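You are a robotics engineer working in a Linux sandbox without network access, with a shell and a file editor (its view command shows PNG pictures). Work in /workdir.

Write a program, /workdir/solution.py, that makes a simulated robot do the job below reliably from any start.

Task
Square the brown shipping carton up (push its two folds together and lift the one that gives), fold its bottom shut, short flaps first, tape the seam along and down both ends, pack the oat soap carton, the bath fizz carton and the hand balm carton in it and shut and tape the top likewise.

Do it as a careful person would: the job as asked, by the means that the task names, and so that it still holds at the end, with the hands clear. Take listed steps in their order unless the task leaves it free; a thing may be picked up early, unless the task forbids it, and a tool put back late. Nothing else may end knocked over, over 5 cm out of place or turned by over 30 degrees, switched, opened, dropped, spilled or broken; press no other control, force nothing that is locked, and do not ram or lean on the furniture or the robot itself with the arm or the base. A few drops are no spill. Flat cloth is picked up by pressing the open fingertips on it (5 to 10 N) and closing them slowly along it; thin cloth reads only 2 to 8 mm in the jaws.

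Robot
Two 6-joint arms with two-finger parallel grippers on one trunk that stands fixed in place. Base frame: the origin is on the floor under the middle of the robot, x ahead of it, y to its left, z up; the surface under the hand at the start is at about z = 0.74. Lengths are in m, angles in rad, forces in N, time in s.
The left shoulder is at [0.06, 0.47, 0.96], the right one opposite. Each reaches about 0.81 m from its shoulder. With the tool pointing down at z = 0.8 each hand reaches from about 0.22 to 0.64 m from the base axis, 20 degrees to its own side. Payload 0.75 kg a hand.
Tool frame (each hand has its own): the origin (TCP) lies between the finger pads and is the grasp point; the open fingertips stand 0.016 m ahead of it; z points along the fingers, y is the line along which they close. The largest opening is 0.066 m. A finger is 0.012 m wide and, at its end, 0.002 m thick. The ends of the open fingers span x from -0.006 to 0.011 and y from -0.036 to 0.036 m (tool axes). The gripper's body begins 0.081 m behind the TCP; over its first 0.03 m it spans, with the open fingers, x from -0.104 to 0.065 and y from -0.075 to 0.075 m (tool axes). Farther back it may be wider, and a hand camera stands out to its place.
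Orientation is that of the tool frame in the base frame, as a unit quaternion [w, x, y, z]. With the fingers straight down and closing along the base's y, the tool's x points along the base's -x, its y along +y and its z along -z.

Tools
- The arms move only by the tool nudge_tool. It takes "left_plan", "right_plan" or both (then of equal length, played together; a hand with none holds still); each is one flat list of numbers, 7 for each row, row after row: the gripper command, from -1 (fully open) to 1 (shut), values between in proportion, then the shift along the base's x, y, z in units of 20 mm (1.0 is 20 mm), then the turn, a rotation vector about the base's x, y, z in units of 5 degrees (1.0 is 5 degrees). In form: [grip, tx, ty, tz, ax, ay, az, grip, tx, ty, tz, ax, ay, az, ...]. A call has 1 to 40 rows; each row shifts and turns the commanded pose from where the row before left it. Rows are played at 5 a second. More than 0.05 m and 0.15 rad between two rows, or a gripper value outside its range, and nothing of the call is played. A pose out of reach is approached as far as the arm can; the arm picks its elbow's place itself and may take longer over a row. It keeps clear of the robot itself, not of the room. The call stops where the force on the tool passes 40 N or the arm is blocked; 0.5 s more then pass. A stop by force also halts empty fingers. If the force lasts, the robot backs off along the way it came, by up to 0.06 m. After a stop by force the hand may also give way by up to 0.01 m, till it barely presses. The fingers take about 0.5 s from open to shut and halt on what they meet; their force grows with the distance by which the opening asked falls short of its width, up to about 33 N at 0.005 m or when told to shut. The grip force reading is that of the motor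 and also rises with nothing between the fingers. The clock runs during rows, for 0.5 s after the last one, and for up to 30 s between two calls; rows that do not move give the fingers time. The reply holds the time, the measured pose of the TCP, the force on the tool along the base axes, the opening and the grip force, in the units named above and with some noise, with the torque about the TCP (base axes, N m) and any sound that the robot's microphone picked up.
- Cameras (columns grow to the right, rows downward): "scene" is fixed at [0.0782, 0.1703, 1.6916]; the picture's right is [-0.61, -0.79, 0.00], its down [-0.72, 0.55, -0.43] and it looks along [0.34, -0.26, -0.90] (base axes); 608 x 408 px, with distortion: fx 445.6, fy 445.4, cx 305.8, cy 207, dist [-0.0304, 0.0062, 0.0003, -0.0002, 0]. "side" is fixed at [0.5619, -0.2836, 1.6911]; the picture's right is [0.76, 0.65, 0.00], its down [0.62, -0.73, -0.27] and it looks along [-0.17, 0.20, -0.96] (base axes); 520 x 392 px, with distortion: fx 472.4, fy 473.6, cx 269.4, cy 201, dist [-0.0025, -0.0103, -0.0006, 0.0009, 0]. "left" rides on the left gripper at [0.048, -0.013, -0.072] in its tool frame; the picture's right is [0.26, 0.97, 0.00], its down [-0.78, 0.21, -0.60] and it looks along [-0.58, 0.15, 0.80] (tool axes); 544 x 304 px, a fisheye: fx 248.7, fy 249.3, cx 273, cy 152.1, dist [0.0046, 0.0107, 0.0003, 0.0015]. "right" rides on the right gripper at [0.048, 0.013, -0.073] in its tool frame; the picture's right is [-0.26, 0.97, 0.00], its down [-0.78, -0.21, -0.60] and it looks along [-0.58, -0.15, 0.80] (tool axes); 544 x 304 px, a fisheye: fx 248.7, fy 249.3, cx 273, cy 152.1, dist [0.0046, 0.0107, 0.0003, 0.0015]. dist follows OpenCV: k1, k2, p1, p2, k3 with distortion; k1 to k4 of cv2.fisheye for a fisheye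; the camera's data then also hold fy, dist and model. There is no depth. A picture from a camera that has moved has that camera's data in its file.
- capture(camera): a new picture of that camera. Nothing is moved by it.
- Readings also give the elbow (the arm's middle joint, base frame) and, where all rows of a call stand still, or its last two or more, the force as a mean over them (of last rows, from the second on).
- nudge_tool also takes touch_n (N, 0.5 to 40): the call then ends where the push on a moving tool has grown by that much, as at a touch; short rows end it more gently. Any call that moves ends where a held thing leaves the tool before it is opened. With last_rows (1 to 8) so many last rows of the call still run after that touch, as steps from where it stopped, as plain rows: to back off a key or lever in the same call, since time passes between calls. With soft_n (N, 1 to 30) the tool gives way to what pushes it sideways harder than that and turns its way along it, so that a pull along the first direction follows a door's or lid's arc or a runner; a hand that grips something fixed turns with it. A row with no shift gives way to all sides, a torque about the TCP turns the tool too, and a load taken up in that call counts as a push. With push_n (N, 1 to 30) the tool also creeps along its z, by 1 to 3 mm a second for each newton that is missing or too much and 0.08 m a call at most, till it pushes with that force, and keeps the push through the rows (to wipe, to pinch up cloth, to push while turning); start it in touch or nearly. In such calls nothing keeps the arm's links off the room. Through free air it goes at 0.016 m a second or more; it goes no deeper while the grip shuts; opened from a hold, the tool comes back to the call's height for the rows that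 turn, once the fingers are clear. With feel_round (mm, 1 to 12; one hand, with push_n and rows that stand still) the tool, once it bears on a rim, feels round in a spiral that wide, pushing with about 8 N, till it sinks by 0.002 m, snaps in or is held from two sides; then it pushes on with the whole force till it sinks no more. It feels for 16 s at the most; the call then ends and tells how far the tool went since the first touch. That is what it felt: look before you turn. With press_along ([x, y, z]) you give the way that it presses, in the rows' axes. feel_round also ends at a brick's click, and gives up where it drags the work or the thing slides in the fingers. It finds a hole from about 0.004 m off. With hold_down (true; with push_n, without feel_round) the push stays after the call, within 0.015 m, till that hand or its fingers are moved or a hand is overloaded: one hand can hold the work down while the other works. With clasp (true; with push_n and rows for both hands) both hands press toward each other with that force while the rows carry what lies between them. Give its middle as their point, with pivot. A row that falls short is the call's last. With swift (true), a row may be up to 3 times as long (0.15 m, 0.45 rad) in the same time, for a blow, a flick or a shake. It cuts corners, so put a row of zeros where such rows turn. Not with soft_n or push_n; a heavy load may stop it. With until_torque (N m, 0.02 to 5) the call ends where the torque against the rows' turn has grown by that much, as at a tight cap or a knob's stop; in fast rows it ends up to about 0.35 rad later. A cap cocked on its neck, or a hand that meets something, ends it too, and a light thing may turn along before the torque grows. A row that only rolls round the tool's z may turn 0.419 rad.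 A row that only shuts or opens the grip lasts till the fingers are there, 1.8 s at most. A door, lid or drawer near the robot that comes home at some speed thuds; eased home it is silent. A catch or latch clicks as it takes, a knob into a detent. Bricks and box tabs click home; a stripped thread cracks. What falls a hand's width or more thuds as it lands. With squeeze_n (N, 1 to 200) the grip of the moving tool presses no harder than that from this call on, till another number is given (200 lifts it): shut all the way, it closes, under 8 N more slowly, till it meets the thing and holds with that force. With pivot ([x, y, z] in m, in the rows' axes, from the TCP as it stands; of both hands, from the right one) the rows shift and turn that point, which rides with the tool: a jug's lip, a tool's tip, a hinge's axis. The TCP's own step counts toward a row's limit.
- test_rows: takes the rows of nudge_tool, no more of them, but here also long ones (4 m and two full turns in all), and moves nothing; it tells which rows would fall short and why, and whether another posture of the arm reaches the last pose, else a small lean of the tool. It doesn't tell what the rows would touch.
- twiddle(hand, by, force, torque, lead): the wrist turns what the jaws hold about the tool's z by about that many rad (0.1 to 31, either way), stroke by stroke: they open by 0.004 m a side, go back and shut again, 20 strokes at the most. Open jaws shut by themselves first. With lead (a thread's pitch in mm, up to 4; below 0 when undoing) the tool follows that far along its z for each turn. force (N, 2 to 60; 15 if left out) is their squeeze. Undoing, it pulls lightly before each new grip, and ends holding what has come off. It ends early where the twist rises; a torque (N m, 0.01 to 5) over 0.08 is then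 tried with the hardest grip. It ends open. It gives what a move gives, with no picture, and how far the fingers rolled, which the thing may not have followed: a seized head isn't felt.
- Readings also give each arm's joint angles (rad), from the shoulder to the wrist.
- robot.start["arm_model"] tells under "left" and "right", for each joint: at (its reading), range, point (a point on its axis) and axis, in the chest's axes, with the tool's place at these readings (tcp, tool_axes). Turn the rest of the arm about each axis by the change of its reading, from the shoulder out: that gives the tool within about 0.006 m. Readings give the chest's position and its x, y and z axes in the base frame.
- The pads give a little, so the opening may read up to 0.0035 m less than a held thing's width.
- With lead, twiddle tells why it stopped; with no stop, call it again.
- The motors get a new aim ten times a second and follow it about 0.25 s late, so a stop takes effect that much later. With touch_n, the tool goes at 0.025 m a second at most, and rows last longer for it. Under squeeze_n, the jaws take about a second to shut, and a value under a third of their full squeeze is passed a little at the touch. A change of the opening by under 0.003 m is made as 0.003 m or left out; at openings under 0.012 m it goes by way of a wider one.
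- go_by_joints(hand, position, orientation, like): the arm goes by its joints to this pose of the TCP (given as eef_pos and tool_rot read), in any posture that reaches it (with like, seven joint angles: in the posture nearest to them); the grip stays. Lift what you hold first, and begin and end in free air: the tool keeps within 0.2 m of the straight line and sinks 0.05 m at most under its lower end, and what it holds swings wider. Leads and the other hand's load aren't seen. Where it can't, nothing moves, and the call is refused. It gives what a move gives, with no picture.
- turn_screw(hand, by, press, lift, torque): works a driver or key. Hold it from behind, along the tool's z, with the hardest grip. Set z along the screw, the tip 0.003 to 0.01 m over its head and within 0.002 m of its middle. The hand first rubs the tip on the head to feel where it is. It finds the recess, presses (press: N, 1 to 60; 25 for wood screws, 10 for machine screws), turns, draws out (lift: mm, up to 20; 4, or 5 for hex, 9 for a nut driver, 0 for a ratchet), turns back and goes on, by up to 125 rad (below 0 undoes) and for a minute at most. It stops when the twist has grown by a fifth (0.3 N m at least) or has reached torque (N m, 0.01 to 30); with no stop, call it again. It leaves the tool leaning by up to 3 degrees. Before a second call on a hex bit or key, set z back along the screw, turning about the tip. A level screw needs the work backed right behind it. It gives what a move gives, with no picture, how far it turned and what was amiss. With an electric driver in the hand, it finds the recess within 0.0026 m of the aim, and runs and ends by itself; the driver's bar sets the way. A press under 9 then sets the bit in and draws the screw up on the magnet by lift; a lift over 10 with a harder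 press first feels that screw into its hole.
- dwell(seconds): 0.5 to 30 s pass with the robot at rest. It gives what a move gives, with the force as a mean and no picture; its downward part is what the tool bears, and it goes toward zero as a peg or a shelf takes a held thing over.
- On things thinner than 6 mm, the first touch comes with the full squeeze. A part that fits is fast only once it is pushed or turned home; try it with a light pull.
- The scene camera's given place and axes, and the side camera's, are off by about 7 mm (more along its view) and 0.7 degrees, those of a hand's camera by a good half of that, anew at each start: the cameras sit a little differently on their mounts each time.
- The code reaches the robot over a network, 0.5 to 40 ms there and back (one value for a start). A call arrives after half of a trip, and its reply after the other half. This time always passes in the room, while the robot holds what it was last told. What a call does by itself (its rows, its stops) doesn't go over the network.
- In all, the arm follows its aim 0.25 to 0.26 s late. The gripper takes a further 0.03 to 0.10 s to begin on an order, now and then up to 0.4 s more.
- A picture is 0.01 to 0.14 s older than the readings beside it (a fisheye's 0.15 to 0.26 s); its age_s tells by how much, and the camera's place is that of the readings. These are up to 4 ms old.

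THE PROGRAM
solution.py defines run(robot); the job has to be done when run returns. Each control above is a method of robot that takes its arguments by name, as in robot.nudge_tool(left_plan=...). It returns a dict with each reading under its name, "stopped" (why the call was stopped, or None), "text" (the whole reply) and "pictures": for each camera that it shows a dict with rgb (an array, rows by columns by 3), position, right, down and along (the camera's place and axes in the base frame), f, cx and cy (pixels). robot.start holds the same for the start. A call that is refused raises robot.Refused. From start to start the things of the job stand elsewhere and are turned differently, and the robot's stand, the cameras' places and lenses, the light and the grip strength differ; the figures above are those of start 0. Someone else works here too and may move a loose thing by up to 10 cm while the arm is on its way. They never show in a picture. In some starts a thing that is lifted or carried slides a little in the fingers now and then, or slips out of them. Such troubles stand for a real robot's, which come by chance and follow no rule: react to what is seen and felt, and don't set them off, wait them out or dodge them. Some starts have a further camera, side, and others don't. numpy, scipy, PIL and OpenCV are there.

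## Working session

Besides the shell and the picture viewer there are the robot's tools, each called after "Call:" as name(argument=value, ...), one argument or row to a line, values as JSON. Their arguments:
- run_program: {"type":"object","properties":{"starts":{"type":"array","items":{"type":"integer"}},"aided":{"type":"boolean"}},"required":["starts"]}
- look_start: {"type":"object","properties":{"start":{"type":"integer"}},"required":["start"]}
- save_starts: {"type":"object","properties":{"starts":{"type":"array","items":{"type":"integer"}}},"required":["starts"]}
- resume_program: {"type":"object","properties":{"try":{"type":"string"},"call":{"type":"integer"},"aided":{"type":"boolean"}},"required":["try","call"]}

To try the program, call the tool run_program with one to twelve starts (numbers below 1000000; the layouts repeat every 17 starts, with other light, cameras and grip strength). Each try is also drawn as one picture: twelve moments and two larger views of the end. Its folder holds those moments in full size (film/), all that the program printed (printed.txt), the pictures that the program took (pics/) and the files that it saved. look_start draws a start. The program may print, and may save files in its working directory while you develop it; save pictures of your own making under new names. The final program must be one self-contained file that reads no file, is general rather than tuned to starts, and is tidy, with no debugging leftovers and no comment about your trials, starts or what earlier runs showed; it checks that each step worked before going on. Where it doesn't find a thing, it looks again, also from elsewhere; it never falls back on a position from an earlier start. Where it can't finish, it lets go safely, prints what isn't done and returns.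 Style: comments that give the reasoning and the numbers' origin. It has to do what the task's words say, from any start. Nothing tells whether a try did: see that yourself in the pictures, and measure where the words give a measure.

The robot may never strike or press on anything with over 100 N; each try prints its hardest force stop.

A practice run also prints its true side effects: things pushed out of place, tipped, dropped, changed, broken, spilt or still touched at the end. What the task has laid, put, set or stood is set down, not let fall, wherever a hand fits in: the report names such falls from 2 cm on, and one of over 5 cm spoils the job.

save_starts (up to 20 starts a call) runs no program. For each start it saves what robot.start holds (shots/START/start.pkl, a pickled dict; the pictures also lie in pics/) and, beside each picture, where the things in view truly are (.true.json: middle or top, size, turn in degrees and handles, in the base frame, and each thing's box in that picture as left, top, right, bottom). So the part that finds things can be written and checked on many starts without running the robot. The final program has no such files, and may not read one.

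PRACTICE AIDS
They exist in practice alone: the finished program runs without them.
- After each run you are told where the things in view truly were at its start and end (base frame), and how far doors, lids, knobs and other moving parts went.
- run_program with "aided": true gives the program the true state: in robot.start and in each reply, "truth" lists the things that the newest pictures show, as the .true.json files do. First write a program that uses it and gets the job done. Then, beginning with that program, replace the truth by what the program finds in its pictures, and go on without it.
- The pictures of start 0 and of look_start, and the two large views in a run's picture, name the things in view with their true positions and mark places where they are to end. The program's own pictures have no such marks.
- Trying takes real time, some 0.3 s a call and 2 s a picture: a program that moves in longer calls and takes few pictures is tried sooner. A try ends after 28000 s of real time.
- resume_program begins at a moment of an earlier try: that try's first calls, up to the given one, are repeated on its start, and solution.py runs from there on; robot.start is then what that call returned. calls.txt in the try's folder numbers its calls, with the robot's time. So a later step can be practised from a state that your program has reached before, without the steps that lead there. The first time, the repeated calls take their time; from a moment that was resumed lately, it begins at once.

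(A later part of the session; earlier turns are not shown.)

```bash
cd /workdir && python3 - <<'E'
import cv2,glob,numpy as np
fs=sorted(glob.glob('runs/060*/s0*.png'))
ims=[cv2.imread(f) for f in fs]
print(ims[0].shape)
cv2.imwrite('v/m.png',np.vstack([np.hstack([ims[0],ims[3]]),np.hstack([ims[4],ims[5]])]))
E
grep -n "snap" runs/*/log.txt | cut -c1-260; ls runs/060*/film; cat src/30_camera.py | head -60
```

```text
(408, 608, 3)
runs/003_start0/log.txt:6:#5 snap right top
runs/003_start0/log.txt:11:#9 snap right top2
runs/003_start0/log.txt:16:#13 snap right top3
runs/003_start0/log.txt:21:#17 snap right r
runs/003_start0/log.txt:26:#21 snap right l
runs/003_start0/log.txt:31:#25 snap right l2
runs/004_start8/log.txt:2:#2 snap side a C [0.401, -0.083, 0.742] yaw-76.0 tilt0 leB:0 frB:0 leW:2 leT:0 baB:0 frT:0 baW:178 riB:-0 riW:2 baT:0 riT:-0
runs/004_start8/log.txt:8:#7 snap left b C [0.401, -0.083, 0.742] yaw-76.0 tilt0 leB:0 frB:0 leW:2 leT:0 baB:0 frT:0 baW:178 riB:-0 riW:2 baT:0 riT:-0
runs/004_start8/log.txt:9:#8 snap right b C [0.401, -0.083, 0.742] yaw-76.0 tilt0 leB:0 frB:0 leW:2 leT:0 baB:0 frT:0 baW:178 riB:-0 riW:2 baT:0 riT:-0
runs/004_start8/log.txt:11:#10 snap scene c C [0.401, -0.083, 0.742] yaw-76.0 tilt0 leB:0 frB:0 leW:2 leT:0 baB:0 frT:0 baW:178 riB:-0 riW:2 baT:0 riT:-0
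runs/004_start8/log.txt:12:#11 snap right c C [0.401, -0.083, 0.742] yaw-76.0 tilt0 leB:0 frB:0 leW:2 leT:0 baB:0 frT:0 baW:178 riB:-0 riW:2 baT:0 riT:-0
runs/004_start8/log.txt:14:#13 snap scene d0 C [0.401, -0.083, 0.742] yaw-76.0 tilt0 leB:0 frB:0 leW:2 leT:0 baB:0 frT:0 baW:178 riB:-0 riW:2 baT:0 riT:-0
runs/004_start8/log.txt:16:#15 snap scene d1 C [0.401, -0.083, 0.742] yaw-76.0 tilt0 leB:0 frB:0 leW:2 leT:0 baB:0 frT:0 baW:178 riB:-0 riW:2 baT:0 riT:-0
runs/004_start8/log.txt:18:#17 snap scene d2 C [0.398, -0.08, 0.742] yaw-75.0 tilt0 leB:0 frB:0 leW:2 leT:0 baB:0 frT:0 baW:178 riB:-0 riW:2 baT:0 riT:-0
runs/004_start8/log.txt:20:#19 snap scene e5 C [0.398, -0.079, 0.742] yaw-75.0 tilt0 leB:0 frB:0 leW:2 leT:0 baB:0 frT:0 baW:178 riB:-0 riW:2 baT:0 riT:-0
runs/004_start8/log.txt:22:#21 snap scene e10 C [0.398, -0.079, 0.742] yaw-75.0 tilt0 leB:0 frB:0 leW:2 leT:0 baB:0 frT:0 baW:178 riB:-0 riW:2 baT:0 riT:-0
runs/004_start8/log.txt:24:#23 snap scene e20 C [0.398, -0.079, 0.742] yaw-75.0 tilt0 leB:0 frB:0 leW:2 leT:0 baB:0 frT:0 baW:178 riB:-0 riW:2 baT:0 riT:-0
runs/004_start8/log.txt:26:#25 snap scene e40 C [0.398, -0.079, 0.742] yaw-75.0 tilt0 leB:0 frB:0 leW:2 leT:0 baB:0 frT:0 baW:178 riB:-0 riW:2 baT:0 riT:-0
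runs/004_start8/log.txt:28:#27 snap scene e60 C [0.398, -0.079, 0.742] yaw-75.0 tilt0 leB:0 frB:0 leW:2 leT:0 baB:0 frT:0 baW:178 riB:-0 riW:2 baT:0 riT:-0
runs/004_start8/log.txt:30:#29 snap scene e80 C [0.398, -0.079, 0.742] yaw-75.0 tilt0 leB:0 frB:0 leW:2 leT:0 baB:0 frT:0 baW:178 riB:-0 riW:2 baT:0 riT:-0
runs/004_start8/log.txt:32:#31 snap scene e95 C [0.398, -0.079, 0.742] yaw-75.0 tilt0 leB:0 frB:0 leW:2 leT:0 baB:0 frT:0 baW:178 riB:-0 riW:2 baT:0 riT:-0
runs/004_start8/log.txt:34:#33 snap scene f C [0.398, -0.079, 0.742] yaw-75.0 tilt0 leB:0 frB:0 leW:2 leT:0 baB:0 frT:0 baW:178 riB:-0 riW:2 baT:0 riT:-0
runs/004_start8/log.txt:35:#34 snap scene g C [0.398, -0.079, 0.742] yaw-75.0 tilt0 leB:0 frB:0 leW:2 leT:0 baB:0 frT:0 baW:178 riB:-0 riW:2 baT:0 riT:-0
runs/005_start8/log.txt:2:#2 snap side a 
runs/005_start8/log.txt:3:#3 snap scene a 
runs/005_start8/log.txt:6:#6 snap left k00 
runs/005_start8/log.txt:9:#9 snap left k01 
runs/005_start8/log.txt:12:#12 snap left k02 
runs/005_start8/log.txt:15:#15 snap left k03 
runs/005_start8/log.txt:18:#18 snap left k04 
runs/005_start8/log.txt:21:#21 snap left k05 
runs/005_start8/log.txt:22:#22 snap scene gleft6 
runs/005_start8/log.txt:25:#25 snap left k06 
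runs/005_start8/log.txt:28:#28 snap left k07 
runs/005_start8/log.txt:31:#31 snap left k08 
runs/005_start8/log.txt:34:#34 snap left k09 
runs/005_start8/log.txt:37:#37 snap left k10 
runs/005_start8/log.txt:40:#40 snap left k11 
runs/005_start8/log.txt:41:#41 snap scene gleft12 
runs/005_start8/log.txt:44:#44 snap left k12 
runs/005_start8/log.txt:47:#47 snap left k13 
runs/005_start8/log.txt:50:#50 snap left k14 
runs/005_start8/log.txt:53:#53 snap left k15 
runs/005_start8/log.txt:56:#56 snap left k16 
runs/005_start8/log.txt:59:#59 snap left k17 
runs/005_start8/log.txt:60:#60 snap scene gleft18 
runs/005_start8/log.txt:63:#63 snap left k18 
runs/005_start8/log.txt:66:#66 snap left k19 
runs/005_start8/log.txt:69:#69 snap left k20 
runs/005_start8/log.txt:72:#72 snap left k21 
runs/005_start8/log.txt:75:#75 snap left k22 
runs/005_start8/log.txt:78:#78 snap left k23 
runs/005_start8/log.txt:79:#79 snap scene gleft24 
runs/005_start8/log.txt:82:#82 snap left k24 
runs/005_start8/log.txt:85:#85 snap left k25 
runs/005_start8/log.txt:88:#88 snap left k26 
runs/005_start8/log.txt:91:#91 snap left k27 
runs/005_start8/log.txt:94:#94 snap left k28 
runs/005_start8/log.txt:97:#97 snap left k29 
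runs/005_start8/log.txt:98:#98 snap scene gleft30 
runs/005_start8/log.txt:102:#102 snap right k00 
runs/005_start8/log.txt:105:#105 snap right k01 
runs/005_start8/log.txt:108:#108 snap right k02 
runs/005_start8/log.txt:111:#111 snap right k03 
runs/005_start8/log.txt:114:#114 snap right k04 
runs/005_start8/log.txt:117:#117 snap right k05 
runs/005_start8/log.txt:118:#118 snap scene gright6 
runs/005_start8/log.txt:121:#121 snap right k06 
runs/005_start8/log.txt:124:#124 snap right k07 
runs/005_start8/log.txt:127:#127 snap right k08 
runs/005_start8/log.txt:130:#130 snap right k09 
runs/005_start8/log.txt:133:#133 snap right k10 
runs/005_start8/log.txt:136:#136 snap right k11 
runs/005_start8/log.txt:137:#137 snap scene gright12 
runs/005_start8/log.txt:140:#140 snap right k12 
runs/005_start8/log.txt:143:#143 snap right k13 
runs/005_start8/log.txt:146:#146 snap right k14 
runs/005_start8/log.txt:149:#149 snap right k15 
runs/005_start8/log.txt:152:#152 snap right k16 
runs/005_start8/log.txt:155:#155 snap right k17 
runs/005_start8/log.txt:156:#156 snap scene gright18 
runs/005_start8/log.txt:159:#159 snap right k18 
runs/005_start8/log.txt:162:#162 snap right k19 
runs/005_start8/log.txt:165:#165 snap right k20 
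runs/005_start8/log.txt:168:#168 snap right k21 
runs/005_start8/log.txt:171:#171 snap right k22 
runs/005_start8/log.txt:174:#174 snap right k23 
runs/005_start8/log.txt:175:#175 snap scene gright24 
runs/005_start8/log.txt:178:#178 snap right k24 
runs/005_start8/log.txt:181:#181 snap right k25 
runs/005_start8/log.txt:184:#184 snap right k26 
runs/005_start8/log.txt:187:#187 snap right k27 
runs/005_start8/log.txt:190:#190 snap right k28 
runs/005_start8/log.txt:193:#193 snap right k29 
runs/005_start8/log.txt:194:#194 snap scene gright30 
runs/006_start8/log.txt:2:#2 snap side a C[0.401, -0.083, 0.742] y-76 t0 bB0 bW178 rB-0 rT-0 rW2 gun[0.464, -0.5, 0.769] y25 t0
runs/006_start8/log.txt:13:#12 snap left b C[0.401, -0.083, 0.742] y-76 t0 bB0 bT0 bW178 fB0 lB0 lT0 lW2 rB-0 rT-0 rW2 gun[0.464, -0.5, 0.769] y25 t0
runs/006_start8/log.txt:14:#13 snap right b C[0.401, -0.083, 0.742] y-76 t0 bB0 bT0 bW178 fB0 lB0 lT0 lW2 rB-0 rT-0 rW2 gun[0.464, -0.5, 0.769] y25 t0
runs/006_start8/log.txt:17:#15 snap scene d0 C[0.401, -0.083, 0.742] y-76 t0 bB0 bT0 bW178 fB0 lB0 lT0 lW2 rB-0 rT-0 rW2 gun[0.464, -0.5, 0.769] y25 t0
runs/006_start8/log.txt:19:#17 snap scene d1 C[0.401, -0.083, 0.742] y-76 t0 bB0 bT0 bW178 fB0 lB0 lT0 lW2 rB-0 rT-0 rW2 gun[0.464, -0.5, 0.769] y25 t0
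runs/006_start8/log.txt:21:#19 snap scene d2 C[0.401, -0.08, 0.742] y-76 t0 bB0 bT0 bW178 fB0 lB0 lT0 lW2 rB-0 rT-0 rW2 gun[0.464, -0.5, 0.769] y25 t0
runs/006_start8/log.txt:23:#21 snap scene d3 C[0.401, -0.076, 0.742] y-77 t0 bB0 bT0 bW178 fB0 lB0 lT0 lW2 rB-0 rT-0 rW2 gun[0.464, -0.5, 0.769] y25 t0
runs/006_start8/log.txt:25:#23 snap scene d4 C[0.4, -0.075, 0.742] y-77 t0 bB0 bT0 bW178 fB0 fT0 lB0 lT0 lW2 rB-0 rT-0 rW2
runs/006_start8/log.txt:27:#25 snap scene e5 C[0.402, -0.074, 0.744] y-77 t1 bB0 bT0 bW178 fB0 fT0 lB0 lT0 lW2 rB-0 rT-0 rW2
runs/006_start8/log.txt:29:#27 snap scene e10 C[0.402, -0.073, 0.748] y-77 t3 bB0 bT0 bW178 fB0 fT0 lB0 lT0 lW2 rB-0 rT-0 rW2
runs/006_start8/log.txt:31:#29 snap scene e20 C[0.402, -0.073, 0.754] y-77 t6 bB0 bT0 bW178 fB0 fT0 lB0 lT0 lW2 rB-0 rT-0 rW2
runs/006_start8/log.txt:33:#31 snap scene e40 C[0.403, -0.069, 0.766] y-77 t13 bB0 bT0 bW178 fB0 fT0 lB0 lT0 lW2 rB-0 rT-0 rW2
runs/006_start8/log.txt:35:#33 snap scene e60 C[0.405, -0.065, 0.775] y-76 t18 bB0 bT0 bW178 fB0 fT0 lB0 lT0 lW2 rB-0 rT-0 rW2
runs/006_start8/log.txt:37:#35 snap scene e80 C[0.407, -0.062, 0.778] y-75 t19 bB0 bT0 bW178 fB0 fT0 lB0 lT0 lW2 rB-0 rT-0 rW2
runs/006_start8/log.txt:39:#37 snap scene e95 C[0.408, -0.069, 0.742] y-76 t0 bB0 bT0 bW178 fB0 fT0 lB0 lT0 lW2 rB-0 rT-0 rW2
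runs/006_start8/log.txt:41:#39 snap scene f C[0.408, -0.069, 0.742] y-76 t0 bB0 bT0 bW178 fB0 fT0 lB0 lT0 lW2 rB-0 rT-0 rW2
runs/006_start8/log.txt:42:#41 snap scene g C[0.408, -0.069, 0.742] y-76 t0 bB0 bT0 bW178 fB0 fT0 lB0 lT0 lW2 rB-0 rT-0 rW2
runs/007_start8/log.txt:2:#15 snap left a C[0.404, -0.071, 0.742] y-77 t0 bB0 bT0 bW178 fB0 fT0 lB0 lT0 lW2 rB-0 rT-0 rW2
runs/007_start8/log.txt:3:#16 snap right a C[0.404, -0.071, 0.742] y-77 t0 bB0 bT0 bW178 fB0 fT0 lB0 lT0 lW2 rB-0 rT-0 rW2
runs/007_start8/log.txt:5:#18 snap left a2 C[0.405, -0.07, 0.742] y-77 t0 bB0 bT0 bW178 fB0 fT0 lB0 lT0 lW2 rB-0 rT-0 rW2
runs/007_start8/log.txt:7:#20 snap left b C[0.405, -0.07, 0.745] y-77 t2 bB0 bT0 bW178 fB0 fT0 lB0 lT0 lW2 rB-0 rT-0 rW2
runs/007_start8/log.txt:8:#21 snap right b C[0.405, -0.07, 0.745] y-77 t2 bB0 bT0 bW178 fB0 fT0 lB0 lT0 lW2 rB-0 rT-0 rW2
runs/007_start8/log.txt:10:#23 snap left c20 C[0.406, -0.067, 0.746] y-77 t2 bB0 bT0 bW178 fB0 fT0 lB0 lT0 lW2 rB-0 rT-0 rW2
runs/007_start8/log.txt:12:#25 snap left c25 C[0.406, -0.067, 0.742] y-77 t0 bB0 bT0 bW178 fB-0 fT0 lB0 lT0 lW2 rB-0 rT-0 rW2
runs/007_start8/log.txt:14:#27 snap left c30 C[0.406, -0.067, 0.742] y-77 t0 bB0 bT0 bW178 fB-0 fT0 lB0 lT0 lW2 rB-0 rT-0 rW2
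runs/007_start8/log.txt:15:#28 snap right c C[0.406, -0.067, 0.742] y-77 t0 bB0 bT0 bW178 fB-0 fT0 lB0 lT0 lW2 rB-0 rT-0 rW2
runs/007_start8/log.txt:16:#29 snap scene c C[0.406, -0.067, 0.742] y-77 t0 bB0 bT0 bW178 fB-0 fT0 lB0 lT0 lW2 rB-0 rT-0 rW2
runs/008_start8/log.txt:3:#3 snap right leaf C[0.401, -0.083, 0.742] y-76 t0 bB0 bT0 bW178 fB0 fT0 lT0 lW2 rB-0 rT-0 rW2
runs/008_start8/log.txt:5:#5 snap side a C[0.401, -0.083, 0.742] y-76 t0 bB0 bT0 bW178 rB-0 rT-0 rW2 gun[0.464, -0.5, 0.769] y25 t0
runs/008_start8/log.txt:16:#10 snap left b C[0.401, -0.083, 0.742] y-76 t0 bB0 bT0 bW178 fB0 lB0 lT0 lW2 rB-0 rT-0 rW2 gun[0.464, -0.5, 0.769] y25 t0
runs/008_start8/log.txt:17:#11 snap right b C[0.401, -0.083, 0.742] y-76 t0 bB0 bT0 bW178 fB0 lB0 lT0 lW2 rB-0 rT-0 rW2 gun[0.464, -0.5, 0.769] y25 t0
runs/008_start8/log.txt:18:#12 snap scene b C[0.401, -0.083, 0.742] y-76 t0 bB0 bT0 bW178 fB0 fT0 lB0 lT0 lW2 rB-0 rW2 gun[0.464, -0.5, 0.769] y25 t0
runs/009_start8/log.txt:8:#17 snap left a C[0.4, -0.077, 0.742] y-76 t0 bB0 bT0 bW178 fB0 fT0 lB0 lT0 lW2 rB-0 rW2 gun[0.464, -0.5, 0.769] y25 t0
runs/009_start8/log.txt:9:#18 snap right a C[0.4, -0.077, 0.742] y-76 t0 bB0 bT0 bW178 fB0 fT0 lB0 lT0 lW2 rB-0 rW2 gun[0.464, -0.5, 0.769] y25 t0
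runs/009_start8/log.txt:12:#20 snap right b C[0.403, -0.072, 0.743] y-76 t1 bB0 bT0 bW178 fB0 fT0 lB0 lT0 lW2 rB-0 rW2 gun[0.464, -0.5, 0.769] y25 t0
runs/009_start8/log.txt:15:#22 snap right c C[0.402, -0.073, 0.745] y-76 t0 bB0 bT0 bW178 fB0 fT0 lB0 lT0 lW2 rB-0 rW2 gun[0.464, -0.5, 0.769] y25 t0
runs/009_start8/log.txt:18:#24 snap right d C[0.403, -0.073, 0.75] y-76 t3 bB0 bT0 bW178 fB0 fT0 lB0 lT0 lW2 rB-0 rW2 gun[0.464, -0.5, 0.769] y25 t0
runs/009_start8/log.txt:19:#25 snap left d C[0.403, -0.073, 0.75] y-76 t3 bB0 bT0 bW178 fB0 fT0 lB0 lT0 lW2 rB-0 rW2 gun[0.464, -0.5, 0.769] y25 t0
runs/009_start8/log.txt:20:#26 snap scene d C[0.403, -0.073, 0.75] y-76 t3 bB0 bT0 bW178 fB0 fT0 lB0 lT0 lW2 rB-0 rW2 gun[0.464, -0.5, 0.769] y25 t0
runs/010_start8/log.txt:10:#18 snap right a0.009 C[0.404, -0.072, 0.742] y-77 t0 bB0 bT0 bW178 fB0 fT0 lB0 lT0 lW2 rB-0 rW2 gun[0.464, -0.5, 0.769] y25 t0
runs/010_start8/log.txt:13:#20 snap right b0.009 C[0.404, -0.072, 0.742] y-77 t0 bB0 bT0 bW170 fB0 fT0 lB0 lT0 lW10 rB-0 rW10 gun[0.464, -0.5, 0.769] y25 t0
runs/011_start8/log.txt:13:#21 snap scene a20 C[0.403, -0.072, 0.742] y-77 t0 bB0 bT0 bW161 fB0 fT0 lB0 lT0 lW19 rB-0 rW19 gun[0.464, -0.5, 0.769] y25 t0
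runs/011_start8/log.txt:16:#23 snap scene a30 C[0.402, -0.073, 0.742] y-77 t0 bB0 bT0 bW152 fB0 fT0 lB0 lT0 lW28 rB-0 rW28 gun[0.464, -0.5, 0.769] y25 t0
runs/011_start8/log.txt:19:#25 snap scene a45 C[0.402, -0.073, 0.744] y-78 t1 bB0 bT0 bW140 fB0 fT0 lB0 lT0 lW40 rB-0 rW40 gun[0.464, -0.5, 0.769] y25 t0
runs/011_start8/log.txt:22:#27 snap scene a60 C[0.403, -0.074, 0.742] y-77 t0 bB0 bT0 bW124 fB0 fT0 lB0 lT0 lW56 rB-0 rT-0 rW56
runs/011_start8/log.txt:25:#29 snap scene a75 C[0.405, -0.074, 0.742] y-76 t0 bB0 bT0 bW108 fB0 fT0 lB0 lT0 lW72 rB-0 rT-0 rW72
runs/011_start8/log.txt:28:#31 snap scene a90 C[0.405, -0.074, 0.743] y-76 t1 bB0 bT0 bW96 fB-0 fT0 lB0 lT0 lW84 rB-0 rT-0 rW84
runs/011_start8/log.txt:29:#32 snap left sq C[0.405, -0.074, 0.743] y-76 t1 bB0 bT0 bW96 fB-0 fT0 lB0 lT0 lW84 rB-0 rT-0 rW84
runs/011_start8/log.txt:30:#33 snap right sq C[0.405, -0.074, 0.743] y-76 t1 bB0 bT0 bW96 fB-0 fT0 lB0 lT0 lW84 rB-0 rT-0 rW84
runs/011_start8/log.txt:33:#35 snap scene r1 C[0.403, -0.074, 0.742] y-77 t0 bB0 bT0 bW122 fB0 fT0 lB0 lT0 lW58 rB-0 rT-0 rW58
runs/011_start8/log.txt:35:#37 snap scene r2 C[0.402, -0.077, 0.742] y-76 t0 bB0 bW150 fB0 fT0 lB0 lT0 lW30 rB-0 rT-0 rW30 gun[0.464, -0.5, 0.769] y25 t0
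runs/011_start8/log.txt:36:#39 snap scene r3 C[0.402, -0.078, 0.742] y-76 t0 bB0 bW150 fB0 fT0 lB0 lT0 lW30 rB-0 rT-0 rW30 gun[0.464, -0.5, 0.769] y25 t0
runs/012_start8/log.txt:3:#36 snap scene a C[0.405, -0.074, 0.742] y-76 t0 bB0 bT0 bW97 fB0 fT0 lB0 lT0 lW83 rB-0 rT-0 rW83
runs/012_start8/log.txt:6:#38 snap scene a105 C[0.405, -0.074, 0.742] y-76 t0 bB0 bT0 bW75 fB0 fT0 lB0 lT0 lW105 rB-0 rT-0 rW105
runs/012_start8/log.txt:9:#40 snap scene a125 C[0.405, -0.074, 0.742] y-76 t0 bB0 bT0 bW54 fB0 fT0 lB0 lT0 lW126 rB-0 rT-0 rW126
runs/012_start8/log.txt:13:#42 snap scene a145 C[0.414, -0.057, 0.742] y-78 t0 bB0 bT0 bW45 fB0 fT0 lB0 lT0 lW135 rB-0 rT-0 rW135
runs/012_start8/log.txt:16:#44 snap scene a160 C[0.423, -0.037, 0.742] y-78 t0 bB0 bT0 bW45 fB0 fT0 lB0 lT0 lW135 rB-0 rT-0 rW135
runs/012_start8/log.txt:20:#46 snap scene a125 C[0.407, -0.079, 0.742] y-76 t0 bB0 bT0 bW51 fB1 fT0 lB0 lT0 lW129 rB-0 rT-0 rW129
runs/012_start8/log.txt:22:#48 snap scene r C[0.407, -0.079, 0.742] y-76 t0 bB0 bT0 bW91 fB1 lB0 lT0 lW89 rB-0 rT-0 rW89 gun[0.464, -0.5, 0.769] y25 t0
runs/012_start8/log.txt:23:#50 snap scene r2 C[0.407, -0.079, 0.742] y-76 t0 bB0 bT0 bW91 fB1 lB0 lT0 lW89 rB-0 rT-0 rW89 gun[0.464, -0.5, 0.769] y25 t0
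runs/013_start8/log.txt:3:#3 snap side a 
runs/013_start8/log.txt:9:#7 snap right g0 
runs/013_start8/log.txt:14:#11 snap right g1 
runs/013_start8/log.txt:19:#15 snap right g2 
runs/013_start8/log.txt:24:#19 snap right g3 
runs/013_start8/log.txt:29:#23 snap right g4 
runs/013_start8/log.txt:34:#27 snap right g5 
runs/014_start8/log.txt:8:#5 snap left h0 
runs/014_start8/log.txt:10:#7 snap left h1 
runs/014_start8/log.txt:12:#9 snap left h2 
< truncated lines 167-256 >
...7, -0.238, 1.005] y-78 t89
runs/026_start8/log.txt:11:#193 snap scene c C[0.313, -0.21, 0.866] y-31 t90 bB90 bW88 fB90 fT1 lB90 lT0 lW92 rB92 rT-0 rW92 gun[0.493, -0.237, 1.007] y-50 t89
runs/026_start8/log.txt:15:#195 snap scene d C[0.313, -0.211, 0.866] y-31 t90 bB90 bW88 fB90 fT1 lB90 lT0 lW92 rB92 rT-0 rW92 gun[0.492, -0.238, 1.024] y-60 t89
runs/026_start8/log.txt:18:#197 snap scene e C[0.313, -0.211, 0.866] y-31 t90 bB90 bW88 fB90 fT1 lB90 lT0 lW92 rB92 rT-0 rW92 gun[0.492, -0.238, 1.048] y-61 t89
runs/026_start8/log.txt:22:#200 snap scene f C[0.313, -0.211, 0.866] y-31 t90 bB90 bW88 fB90 fT1 lB90 lT0 lW92 rB92 rT-0 rW92 gun[0.477, -0.221, 1.073] y-53 t89
runs/026_start8/log.txt:25:#202 snap scene g C[0.313, -0.211, 0.866] y-31 t90 bB90 bW88 fB90 fT1 lB90 lT0 lW92 rB92 rT-0 rW92 gun[0.428, -0.191, 1.079] y-36 t89
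runs/027_start8/log.txt:2:#203 snap side a C[0.313, -0.211, 0.866] y-31 t90 bB90 bW88 fB90 fT1 lB90 lT0 lW92 rB92 rT-0 rW92 gun[0.428, -0.191, 1.079] y-36 t89
runs/027_start8/log.txt:3:#204 snap left a C[0.313, -0.211, 0.866] y-31 t90 bB90 bW88 fB90 fT1 lB90 lT0 lW92 rB92 rT-0 rW92 gun[0.428, -0.191, 1.079] y-36 t89
runs/027_start8/log.txt:6:#207 snap scene b C[0.293, -0.189, 0.866] y-31 t90 bB90 bW88 fB90 fT-0 lB90 lT0 lW92 rB91 rT-0 rW92 gun[0.399, -0.174, 1.077] y-36 t90
runs/027_start8/log.txt:8:#208 snap left b C[0.293, -0.189, 0.866] y-31 t90 bB90 bW88 fB90 fT-0 lB90 lT0 lW92 rB91 rT-0 rW92 gun[0.399, -0.174, 1.077] y-36 t90
runs/027_start8/log.txt:10:#210 snap scene c C[0.274, -0.163, 0.866] y-32 t90 bB90 bW88 fB90 fT-0 lB90 lT0 lW92 rB91 rT-0 rW92 gun[0.396, -0.172, 1.076] y-35 t90
runs/027_start8/log.txt:12:#211 snap left c C[0.274, -0.163, 0.866] y-32 t90 bB90 bT2 bW88 fB90 fT-0 lB90 lT0 lW92 rB91 rW92 gun[0.396, -0.172, 1.076] y-35 t90
runs/027_start8/log.txt:15:#213 snap scene d C[0.274, -0.163, 0.866] y-32 t90 bB90 bT2 bW88 fB90 fT-0 lB90 lT0 lW92 rB91 rW92 gun[0.347, -0.141, 1.077] y-37 t89
runs/027_start8/log.txt:17:#214 snap side d C[0.274, -0.163, 0.866] y-32 t90 bB90 bT2 bW88 fB90 fT-0 lB90 lT0 lW92 rB91 rW92 gun[0.347, -0.141, 1.077] y-37 t89
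runs/027_start8/log.txt:19:#216 snap scene e C[0.274, -0.163, 0.866] y-32 t90 bB90 bT2 bW88 fB90 fT-0 lB90 lT0 lW92 rB91 rW92 gun[0.344, -0.142, 1.11] y-43 t89
runs/027_start8/log.txt:21:#217 snap side e C[0.274, -0.163, 0.866] y-32 t90 bB90 bT2 bW88 fB90 fT-0 lB90 lT0 lW92 rB91 rW92 gun[0.344, -0.142, 1.11] y-43 t89
runs/028_start8/log.txt:6:#198 snap scene w0 
runs/028_start8/log.txt:13:#203 snap scene w1 
runs/028_start8/log.txt:20:#209 snap scene w2 
runs/028_start8/log.txt:27:#214 snap scene w3 
runs/028_start8/log.txt:34:#220 snap scene w4 
runs/028_start8/log.txt:37:#222 press5 t298 r[0.476 -0.221 1.051] e[8 -8 2][-1 -2 0] F[7 -0 -3] w22  heard: snap
runs/028_start8/log.txt:42:#226 snap scene w5 
runs/029_start8/log.txt:10:#177 snap right a 
runs/029_start8/log.txt:11:#178 snap scene a 
runs/029_start8/log.txt:15:#180 snap right b0 
runs/029_start8/log.txt:16:#181 snap scene b0 
runs/029_start8/log.txt:19:#183 snap right b1 
runs/029_start8/log.txt:20:#184 snap scene b1 
runs/029_start8/log.txt:23:#186 snap right b2 
runs/029_start8/log.txt:24:#187 snap scene b2 
runs/029_start8/log.txt:27:#189 snap right c 
runs/029_start8/log.txt:28:#190 snap scene c 
runs/029_start8/log.txt:34:#195 snap right e 
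runs/029_start8/log.txt:35:#196 snap left e 
runs/029_start8/log.txt:36:#197 snap side e 
runs/029_start8/log.txt:37:#198 snap scene e 
runs/030_start8/log.txt:3:#200 snap scene a 
runs/030_start8/log.txt:7:#203 snap scene a 
runs/030_start8/log.txt:11:#205 snap scene b 
runs/030_start8/log.txt:14:#207 snap scene c 
runs/030_start8/log.txt:16:#208 up t261 r[0.439 -0.151 1.151] e[-59 70 29][14 12 4] F[-2 -1 -5] w22  heard: snap
runs/030_start8/log.txt:17:#209 snap scene c 
runs/030_start8/log.txt:20:#211 snap left d 
runs/030_start8/log.txt:21:#212 snap scene d 
runs/030_start8/log.txt:24:#214 snap left e 
runs/030_start8/log.txt:25:#215 snap side e 
runs/030_start8/log.txt:26:#216 snap scene e 
runs/032_start8/log.txt:3:#200 snap scene a 
runs/032_start8/log.txt:7:#203 snap scene a 
runs/032_start8/log.txt:11:#205 snap scene b 
runs/032_start8/log.txt:14:#207 snap scene c 
runs/032_start8/log.txt:17:#209 snap scene c 
runs/032_start8/log.txt:20:#211 snap scene d 
runs/032_start8/log.txt:23:#213 snap scene d 
runs/032_start8/log.txt:26:#215 snap scene d 
runs/032_start8/log.txt:29:#217 snap left e 
runs/032_start8/log.txt:30:#218 snap scene e 
runs/032_start8/log.txt:34:#220 snap left f 
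runs/032_start8/log.txt:35:#221 snap side f 
runs/032_start8/log.txt:36:#222 snap scene f 
runs/033_start8/log.txt:3:#220 snap scene a 
runs/033_start8/log.txt:7:#223 snap side b 
runs/033_start8/log.txt:8:#224 snap scene b 
runs/033_start8/log.txt:11:#226 snap scene c 
runs/033_start8/log.txt:14:#228 snap side c 
runs/033_start8/log.txt:15:#229 snap scene c 
runs/033_start8/log.txt:18:#231 snap side d 
runs/033_start8/log.txt:19:#232 snap scene d 
runs/033_start8/log.txt:25:#237 snap left e 
runs/033_start8/log.txt:26:#238 snap scene e 
runs/033_start8/log.txt:30:#240 snap scene f 
runs/033_start8/log.txt:33:#242 snap scene g 
runs/033_start8/log.txt:36:#244 snap scene h 
runs/033_start8/log.txt:40:#246 snap scene i42 
runs/033_start8/log.txt:43:#248 snap scene i34 
runs/033_start8/log.txt:46:#250 snap scene i26 
runs/034_start8/log.txt:3:#240 snap scene f 
runs/034_start8/log.txt:6:#242 snap scene f2 
runs/034_start8/log.txt:9:#244 snap scene g 
runs/034_start8/log.txt:12:#246 snap left h 
runs/034_start8/log.txt:13:#247 snap side h 
runs/034_start8/log.txt:14:#248 snap scene h 
runs/034_start8/log.txt:17:#249 cut42 t302 r[0.163 -0.017 1.024] e[5 0 -14][-2 -2 -1] F[-3 6 -4] w22  heard: snap
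runs/034_start8/log.txt:18:#250 snap scene i42 
runs/034_start8/log.txt:21:#252 snap scene i34 
runs/034_start8/log.txt:24:#254 snap scene i26 
runs/035_start8/log.txt:3:#250 cut44 t303 r[0.160 -0.014 1.020] e[5 -0 -14][-2 -1 -1] F[-4 5 -4] w22  heard: snap
runs/035_start8/log.txt:6:#253 snap scene a 
runs/035_start8/log.txt:10:#256 snap scene b 
runs/035_start8/log.txt:15:#260 snap scene c 
runs/035_start8/log.txt:20:#264 snap scene d50 
runs/035_start8/log.txt:23:#266 snap scene d35 
runs/035_start8/log.txt:26:#268 snap scene d20 
runs/035_start8/log.txt:29:#270 snap scene d8 
runs/035_start8/log.txt:32:#272 snap scene d0 
runs/035_start8/log.txt:36:#275 snap scene e 
runs/035_start8/log.txt:41:#278 snap right f 
runs/035_start8/log.txt:43:#280 snap left f 
runs/035_start8/log.txt:44:#281 snap side f 
runs/036_start8/log.txt:8:#283 snap scene a 
runs/036_start8/log.txt:11:#285 snap scene a1 
runs/036_start8/log.txt:14:#287 snap scene a2 
runs/036_start8/log.txt:18:#290 snap scene a3 
runs/036_start8/log.txt:24:#294 snap scene a4 
runs/036_start8/log.txt:27:#296 snap scene r15 
runs/036_start8/log.txt:30:#298 snap scene r30 
runs/036_start8/log.txt:33:#300 snap scene r45 
runs/036_start8/log.txt:36:#302 snap scene r60 
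runs/036_start8/log.txt:39:#304 snap scene r75 
runs/036_start8/log.txt:42:#306 snap scene r90 
runs/036_start8/log.txt:45:#308 snap scene b 
runs/036_start8/log.txt:52:#313 snap scene c 
runs/036_start8/log.txt:55:#315 snap scene s20 
runs/036_start8/log.txt:58:#317 snap scene s40 
runs/036_start8/log.txt:61:#319 snap scene s60 
runs/036_start8/log.txt:64:#321 snap scene s75 
runs/036_start8/log.txt:67:#323 snap scene s90 
runs/036_start8/log.txt:70:#325 snap scene d 
runs/037_start8/log.txt:8:#283 snap scene a 
runs/037_start8/log.txt:11:#285 snap scene a1 
runs/037_start8/log.txt:14:#287 snap scene a2 
runs/037_start8/log.txt:18:#290 snap scene a3 
runs/037_start8/log.txt:25:#295 snap scene a4 
runs/037_start8/log.txt:28:#297 snap scene r15 
runs/037_start8/log.txt:31:#299 snap scene r30 
runs/037_start8/log.txt:34:#301 snap scene r45 
runs/037_start8/log.txt:37:#303 snap scene r60 
runs/037_start8/log.txt:40:#305 snap scene r75 
runs/037_start8/log.txt:43:#307 snap scene r90 
runs/037_start8/log.txt:46:#309 snap scene b 
runs/037_start8/log.txt:53:#314 snap scene c 
runs/037_start8/log.txt:56:#316 snap scene s20 
runs/037_start8/log.txt:59:#318 snap scene s40 
runs/037_start8/log.txt:62:#320 snap scene s60 
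runs/037_start8/log.txt:65:#322 snap scene s75 
runs/037_start8/log.txt:68:#324 snap scene s90 
runs/037_start8/log.txt:71:#326 snap scene d 
runs/038_start8/log.txt:11:#301 snap scene 0up 
runs/038_start8/log.txt:13:#303 snap scene 0later 
runs/038_start8/log.txt:18:#307 snap scene 0end 
runs/038_start8/log.txt:25:#313 snap scene 1up 
runs/038_start8/log.txt:27:#315 snap scene 1later 
runs/038_start8/log.txt:32:#319 snap scene 1end 
runs/039_start8/log.txt:11:#301 snap scene 0up 
runs/039_start8/log.txt:13:#303 snap scene 0later 
runs/039_start8/log.txt:18:#307 snap scene 0end 
runs/039_start8/log.txt:26:#314 snap scene 1up 
runs/039_start8/log.txt:28:#316 snap scene 1later 
runs/039_start8/log.txt:33:#320 snap scene 1end 
runs/039_start8/log.txt:40:#326 snap scene 2up 
runs/039_start8/log.txt:42:#328 snap scene 2later 
runs/039_start8/log.txt:47:#332 snap scene 2end 
runs/039_start8/log.txt:55:#339 snap scene 3up 
runs/039_start8/log.txt:57:#341 snap scene 3later 
runs/039_start8/log.txt:62:#345 snap scene 3end 
runs/040_start8/log.txt:11:#301 snap scene 0up 
runs/040_start8/log.txt:13:#303 snap scene 0later 
runs/040_start8/log.txt:18:#307 snap scene 0end 
runs/040_start8/log.txt:26:#314 snap scene 1up 
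runs/040_start8/log.txt:28:#316 snap scene 1later 
runs/040_start8/log.txt:33:#320 snap scene 1end 
runs/040_start8/log.txt:41:#327 snap scene 2up 
runs/040_start8/log.txt:43:#329 snap scene 2later 
runs/040_start8/log.txt:48:#333 snap scene 2end 
runs/040_start8/log.txt:56:#340 snap scene 3up 
runs/040_start8/log.txt:58:#342 snap scene 3later 
runs/040_start8/log.txt:63:#346 snap scene 3end 
runs/040_start8/log.txt:71:#353 snap scene 4up 
runs/040_start8/log.txt:73:#355 snap scene 4later 
runs/040_start8/log.txt:78:#359 snap scene 4end 
runs/040_start8/log.txt:86:#366 snap scene 5up 
runs/040_start8/log.txt:88:#368 snap scene 5later 
runs/040_start8/log.txt:93:#372 snap scene 5end 
runs/041_start8/log.txt:8:#298 snap scene x 
runs/041_start8/log.txt:11:#300 snap scene x 
runs/041_start8/log.txt:15:#304 snap scene x 
runs/041_start8/log.txt:18:#306 snap scene x 
runs/041_start8/log.txt:22:#310 snap scene x 
runs/041_start8/log.txt:25:#312 snap scene x 
runs/041_start8/log.txt:29:#316 snap scene x 
runs/041_start8/log.txt:32:#318 snap scene x 
runs/041_start8/log.txt:36:#322 snap scene x 
runs/041_start8/log.txt:39:#324 snap scene x 
runs/041_start8/log.txt:43:#328 snap scene x 
runs/041_start8/log.txt:46:#330 snap scene x 
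runs/041_start8/log.txt:50:#334 snap scene x 
runs/041_start8/log.txt:53:#336 snap scene x 
runs/041_start8/log.txt:57:#340 snap scene x 
runs/041_start8/log.txt:60:#342 snap scene x 
runs/041_start8/log.txt:64:#346 snap scene x 
runs/041_start8/log.txt:67:#348 snap scene x 
runs/041_start8/log.txt:71:#352 snap scene x 
runs/041_start8/log.txt:74:#354 snap scene x 
runs/041_start8/log.txt:77:#357 snap scene x 
runs/041_start8/log.txt:80:#359 snap scene x 
runs/041_start8/log.txt:84:#363 snap scene x 
runs/041_start8/log.txt:87:#365 snap scene x 
runs/041_start8/log.txt:91:#369 snap scene x 
runs/041_start8/log.txt:94:#371 snap scene x 
runs/041_start8/log.txt:98:#375 snap scene x 
runs/041_start8/log.txt:101:#377 snap scene x 
runs/041_start8/log.txt:105:#381 snap scene x 
runs/041_start8/log.txt:108:#383 snap scene x 
runs/058_start8/log.txt:42:#277 nu roll_to:1726 t390 r[0.385 -0.148 1.052] e[120 -77 -62][-6 -11 4] F[6 -1 -3] w25 stopped in row 9 (right hand): the arm was blocked; the commanded pose is now the measured one heard: snap
00_352s.png
01_371s.png
02_392s.png
03_414s.png
04_418s.png
05_420s.png
06_420s.png
07_421s.png
08_422s.png
09_424s.png
10_425s.png
11_425s.png
# ======================================================================================
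# The hand cameras and their calibration
# ======================================================================================

class View:
    """A picture from a hand's camera, with the readings that tell where it was taken."""

    def __init__(self, rig, arm, rest=2):
        rig.move({arm: arm.aim}, rest=rest)  # the picture is up to 0.26 s older than the readings
        picture = rig.call("capture", camera=arm.name)["pictures"][arm.name]
        self.arm, self.rgb, self.dist = arm, picture["rgb"], picture["dist"]
        self.focal, self.centre = vec(picture["f"], picture["fy"]), vec(picture["cx"], picture["cy"])
        self.angles, self.residue, self.gap = arm.angles, arm.residue, arm.gap
        self.place()
        self.develop()

    def develop(self):
        """Colours as logarithms, which shadows only shift, and a mask without the robot."""
        rgb = cv2.GaussianBlur(self.rgb.astype(np.float32), (0, 0), 0.8)
        red, green, blue = np.moveaxis(np.log(rgb + 12), -1, 0)
        # Wood, card and tape differ only in warmth; tint is whatever leads off that line.
        self.warmth = red - blue
        self.tint = red - green - 0.43 * self.warmth
        self.tones = np.dstack([(red + green + blue) / 3, 2.5 * self.warmth, 3 * self.tint])
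        grey = (np.abs(self.tint) < 0.12) & (np.abs(self.warmth) < 0.2)
        dark = (rgb.max(-1) < np.where(grey, 105, 45)).astype(np.uint8)
        robot = cv2.morphologyEx(dark, cv2.MORPH_OPEN, np.ones((5, 5), np.uint8))
        self.clear = 1 - cv2.dilate(robot, np.ones((7, 7), np.uint8))

    def place(self):
        errors = self.arm.errors
        hand, mount = self.arm.links(self.angles + errors[:6])[0], MOUNT[self.arm.name]
        self.hand = Frame(hand.p + self.residue, hand.R)
        self.eye = self.hand @ Frame(mount.p + errors[6:9], turned(errors[9:12]) @ mount.R)

    def spread(self, angle):
        """The fisheye's distortion factor at an angle off its axis."""
        return 1 + sum(k * angle ** (2 * n + 2) for n, k in enumerate(self.dist))

    def pixels(self, points):
        local = self.eye.local(points)
        out = length(local[..., :2]) + 1e-12
        angle = np.arctan2(out, local[..., 2])
        return local[..., :2] * (angle * self.spread(angle) / out)[..., None] * self.focal + self.centre

    def read(self, image, pixels):
        """What an image of this view holds at rows of pixels, and where that can be trusted."""
        x, y = np.moveaxis(pixels.astype(np.float32), -1, 0)
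        return cv2.remap(image, x, y, cv2.INTER_LINEAR), cv2.remap(self.clear, x, y, cv2.INTER_NEAREST) > 0

    def bearings(self, pixels):
        """Unit rays in the camera's own axes."""
        flat = (pixels - self.centre) / self.focal
        angle = out = length(flat) + 1e-12
        for _ in range(6):
            angle = out / self.spread(angle)
        return np.concatenate([flat * (np.sin(angle) / out)[..., None], np.cos(angle)[..., None]], -1)


def looking(arm, eye, target, roll=0.0):
```

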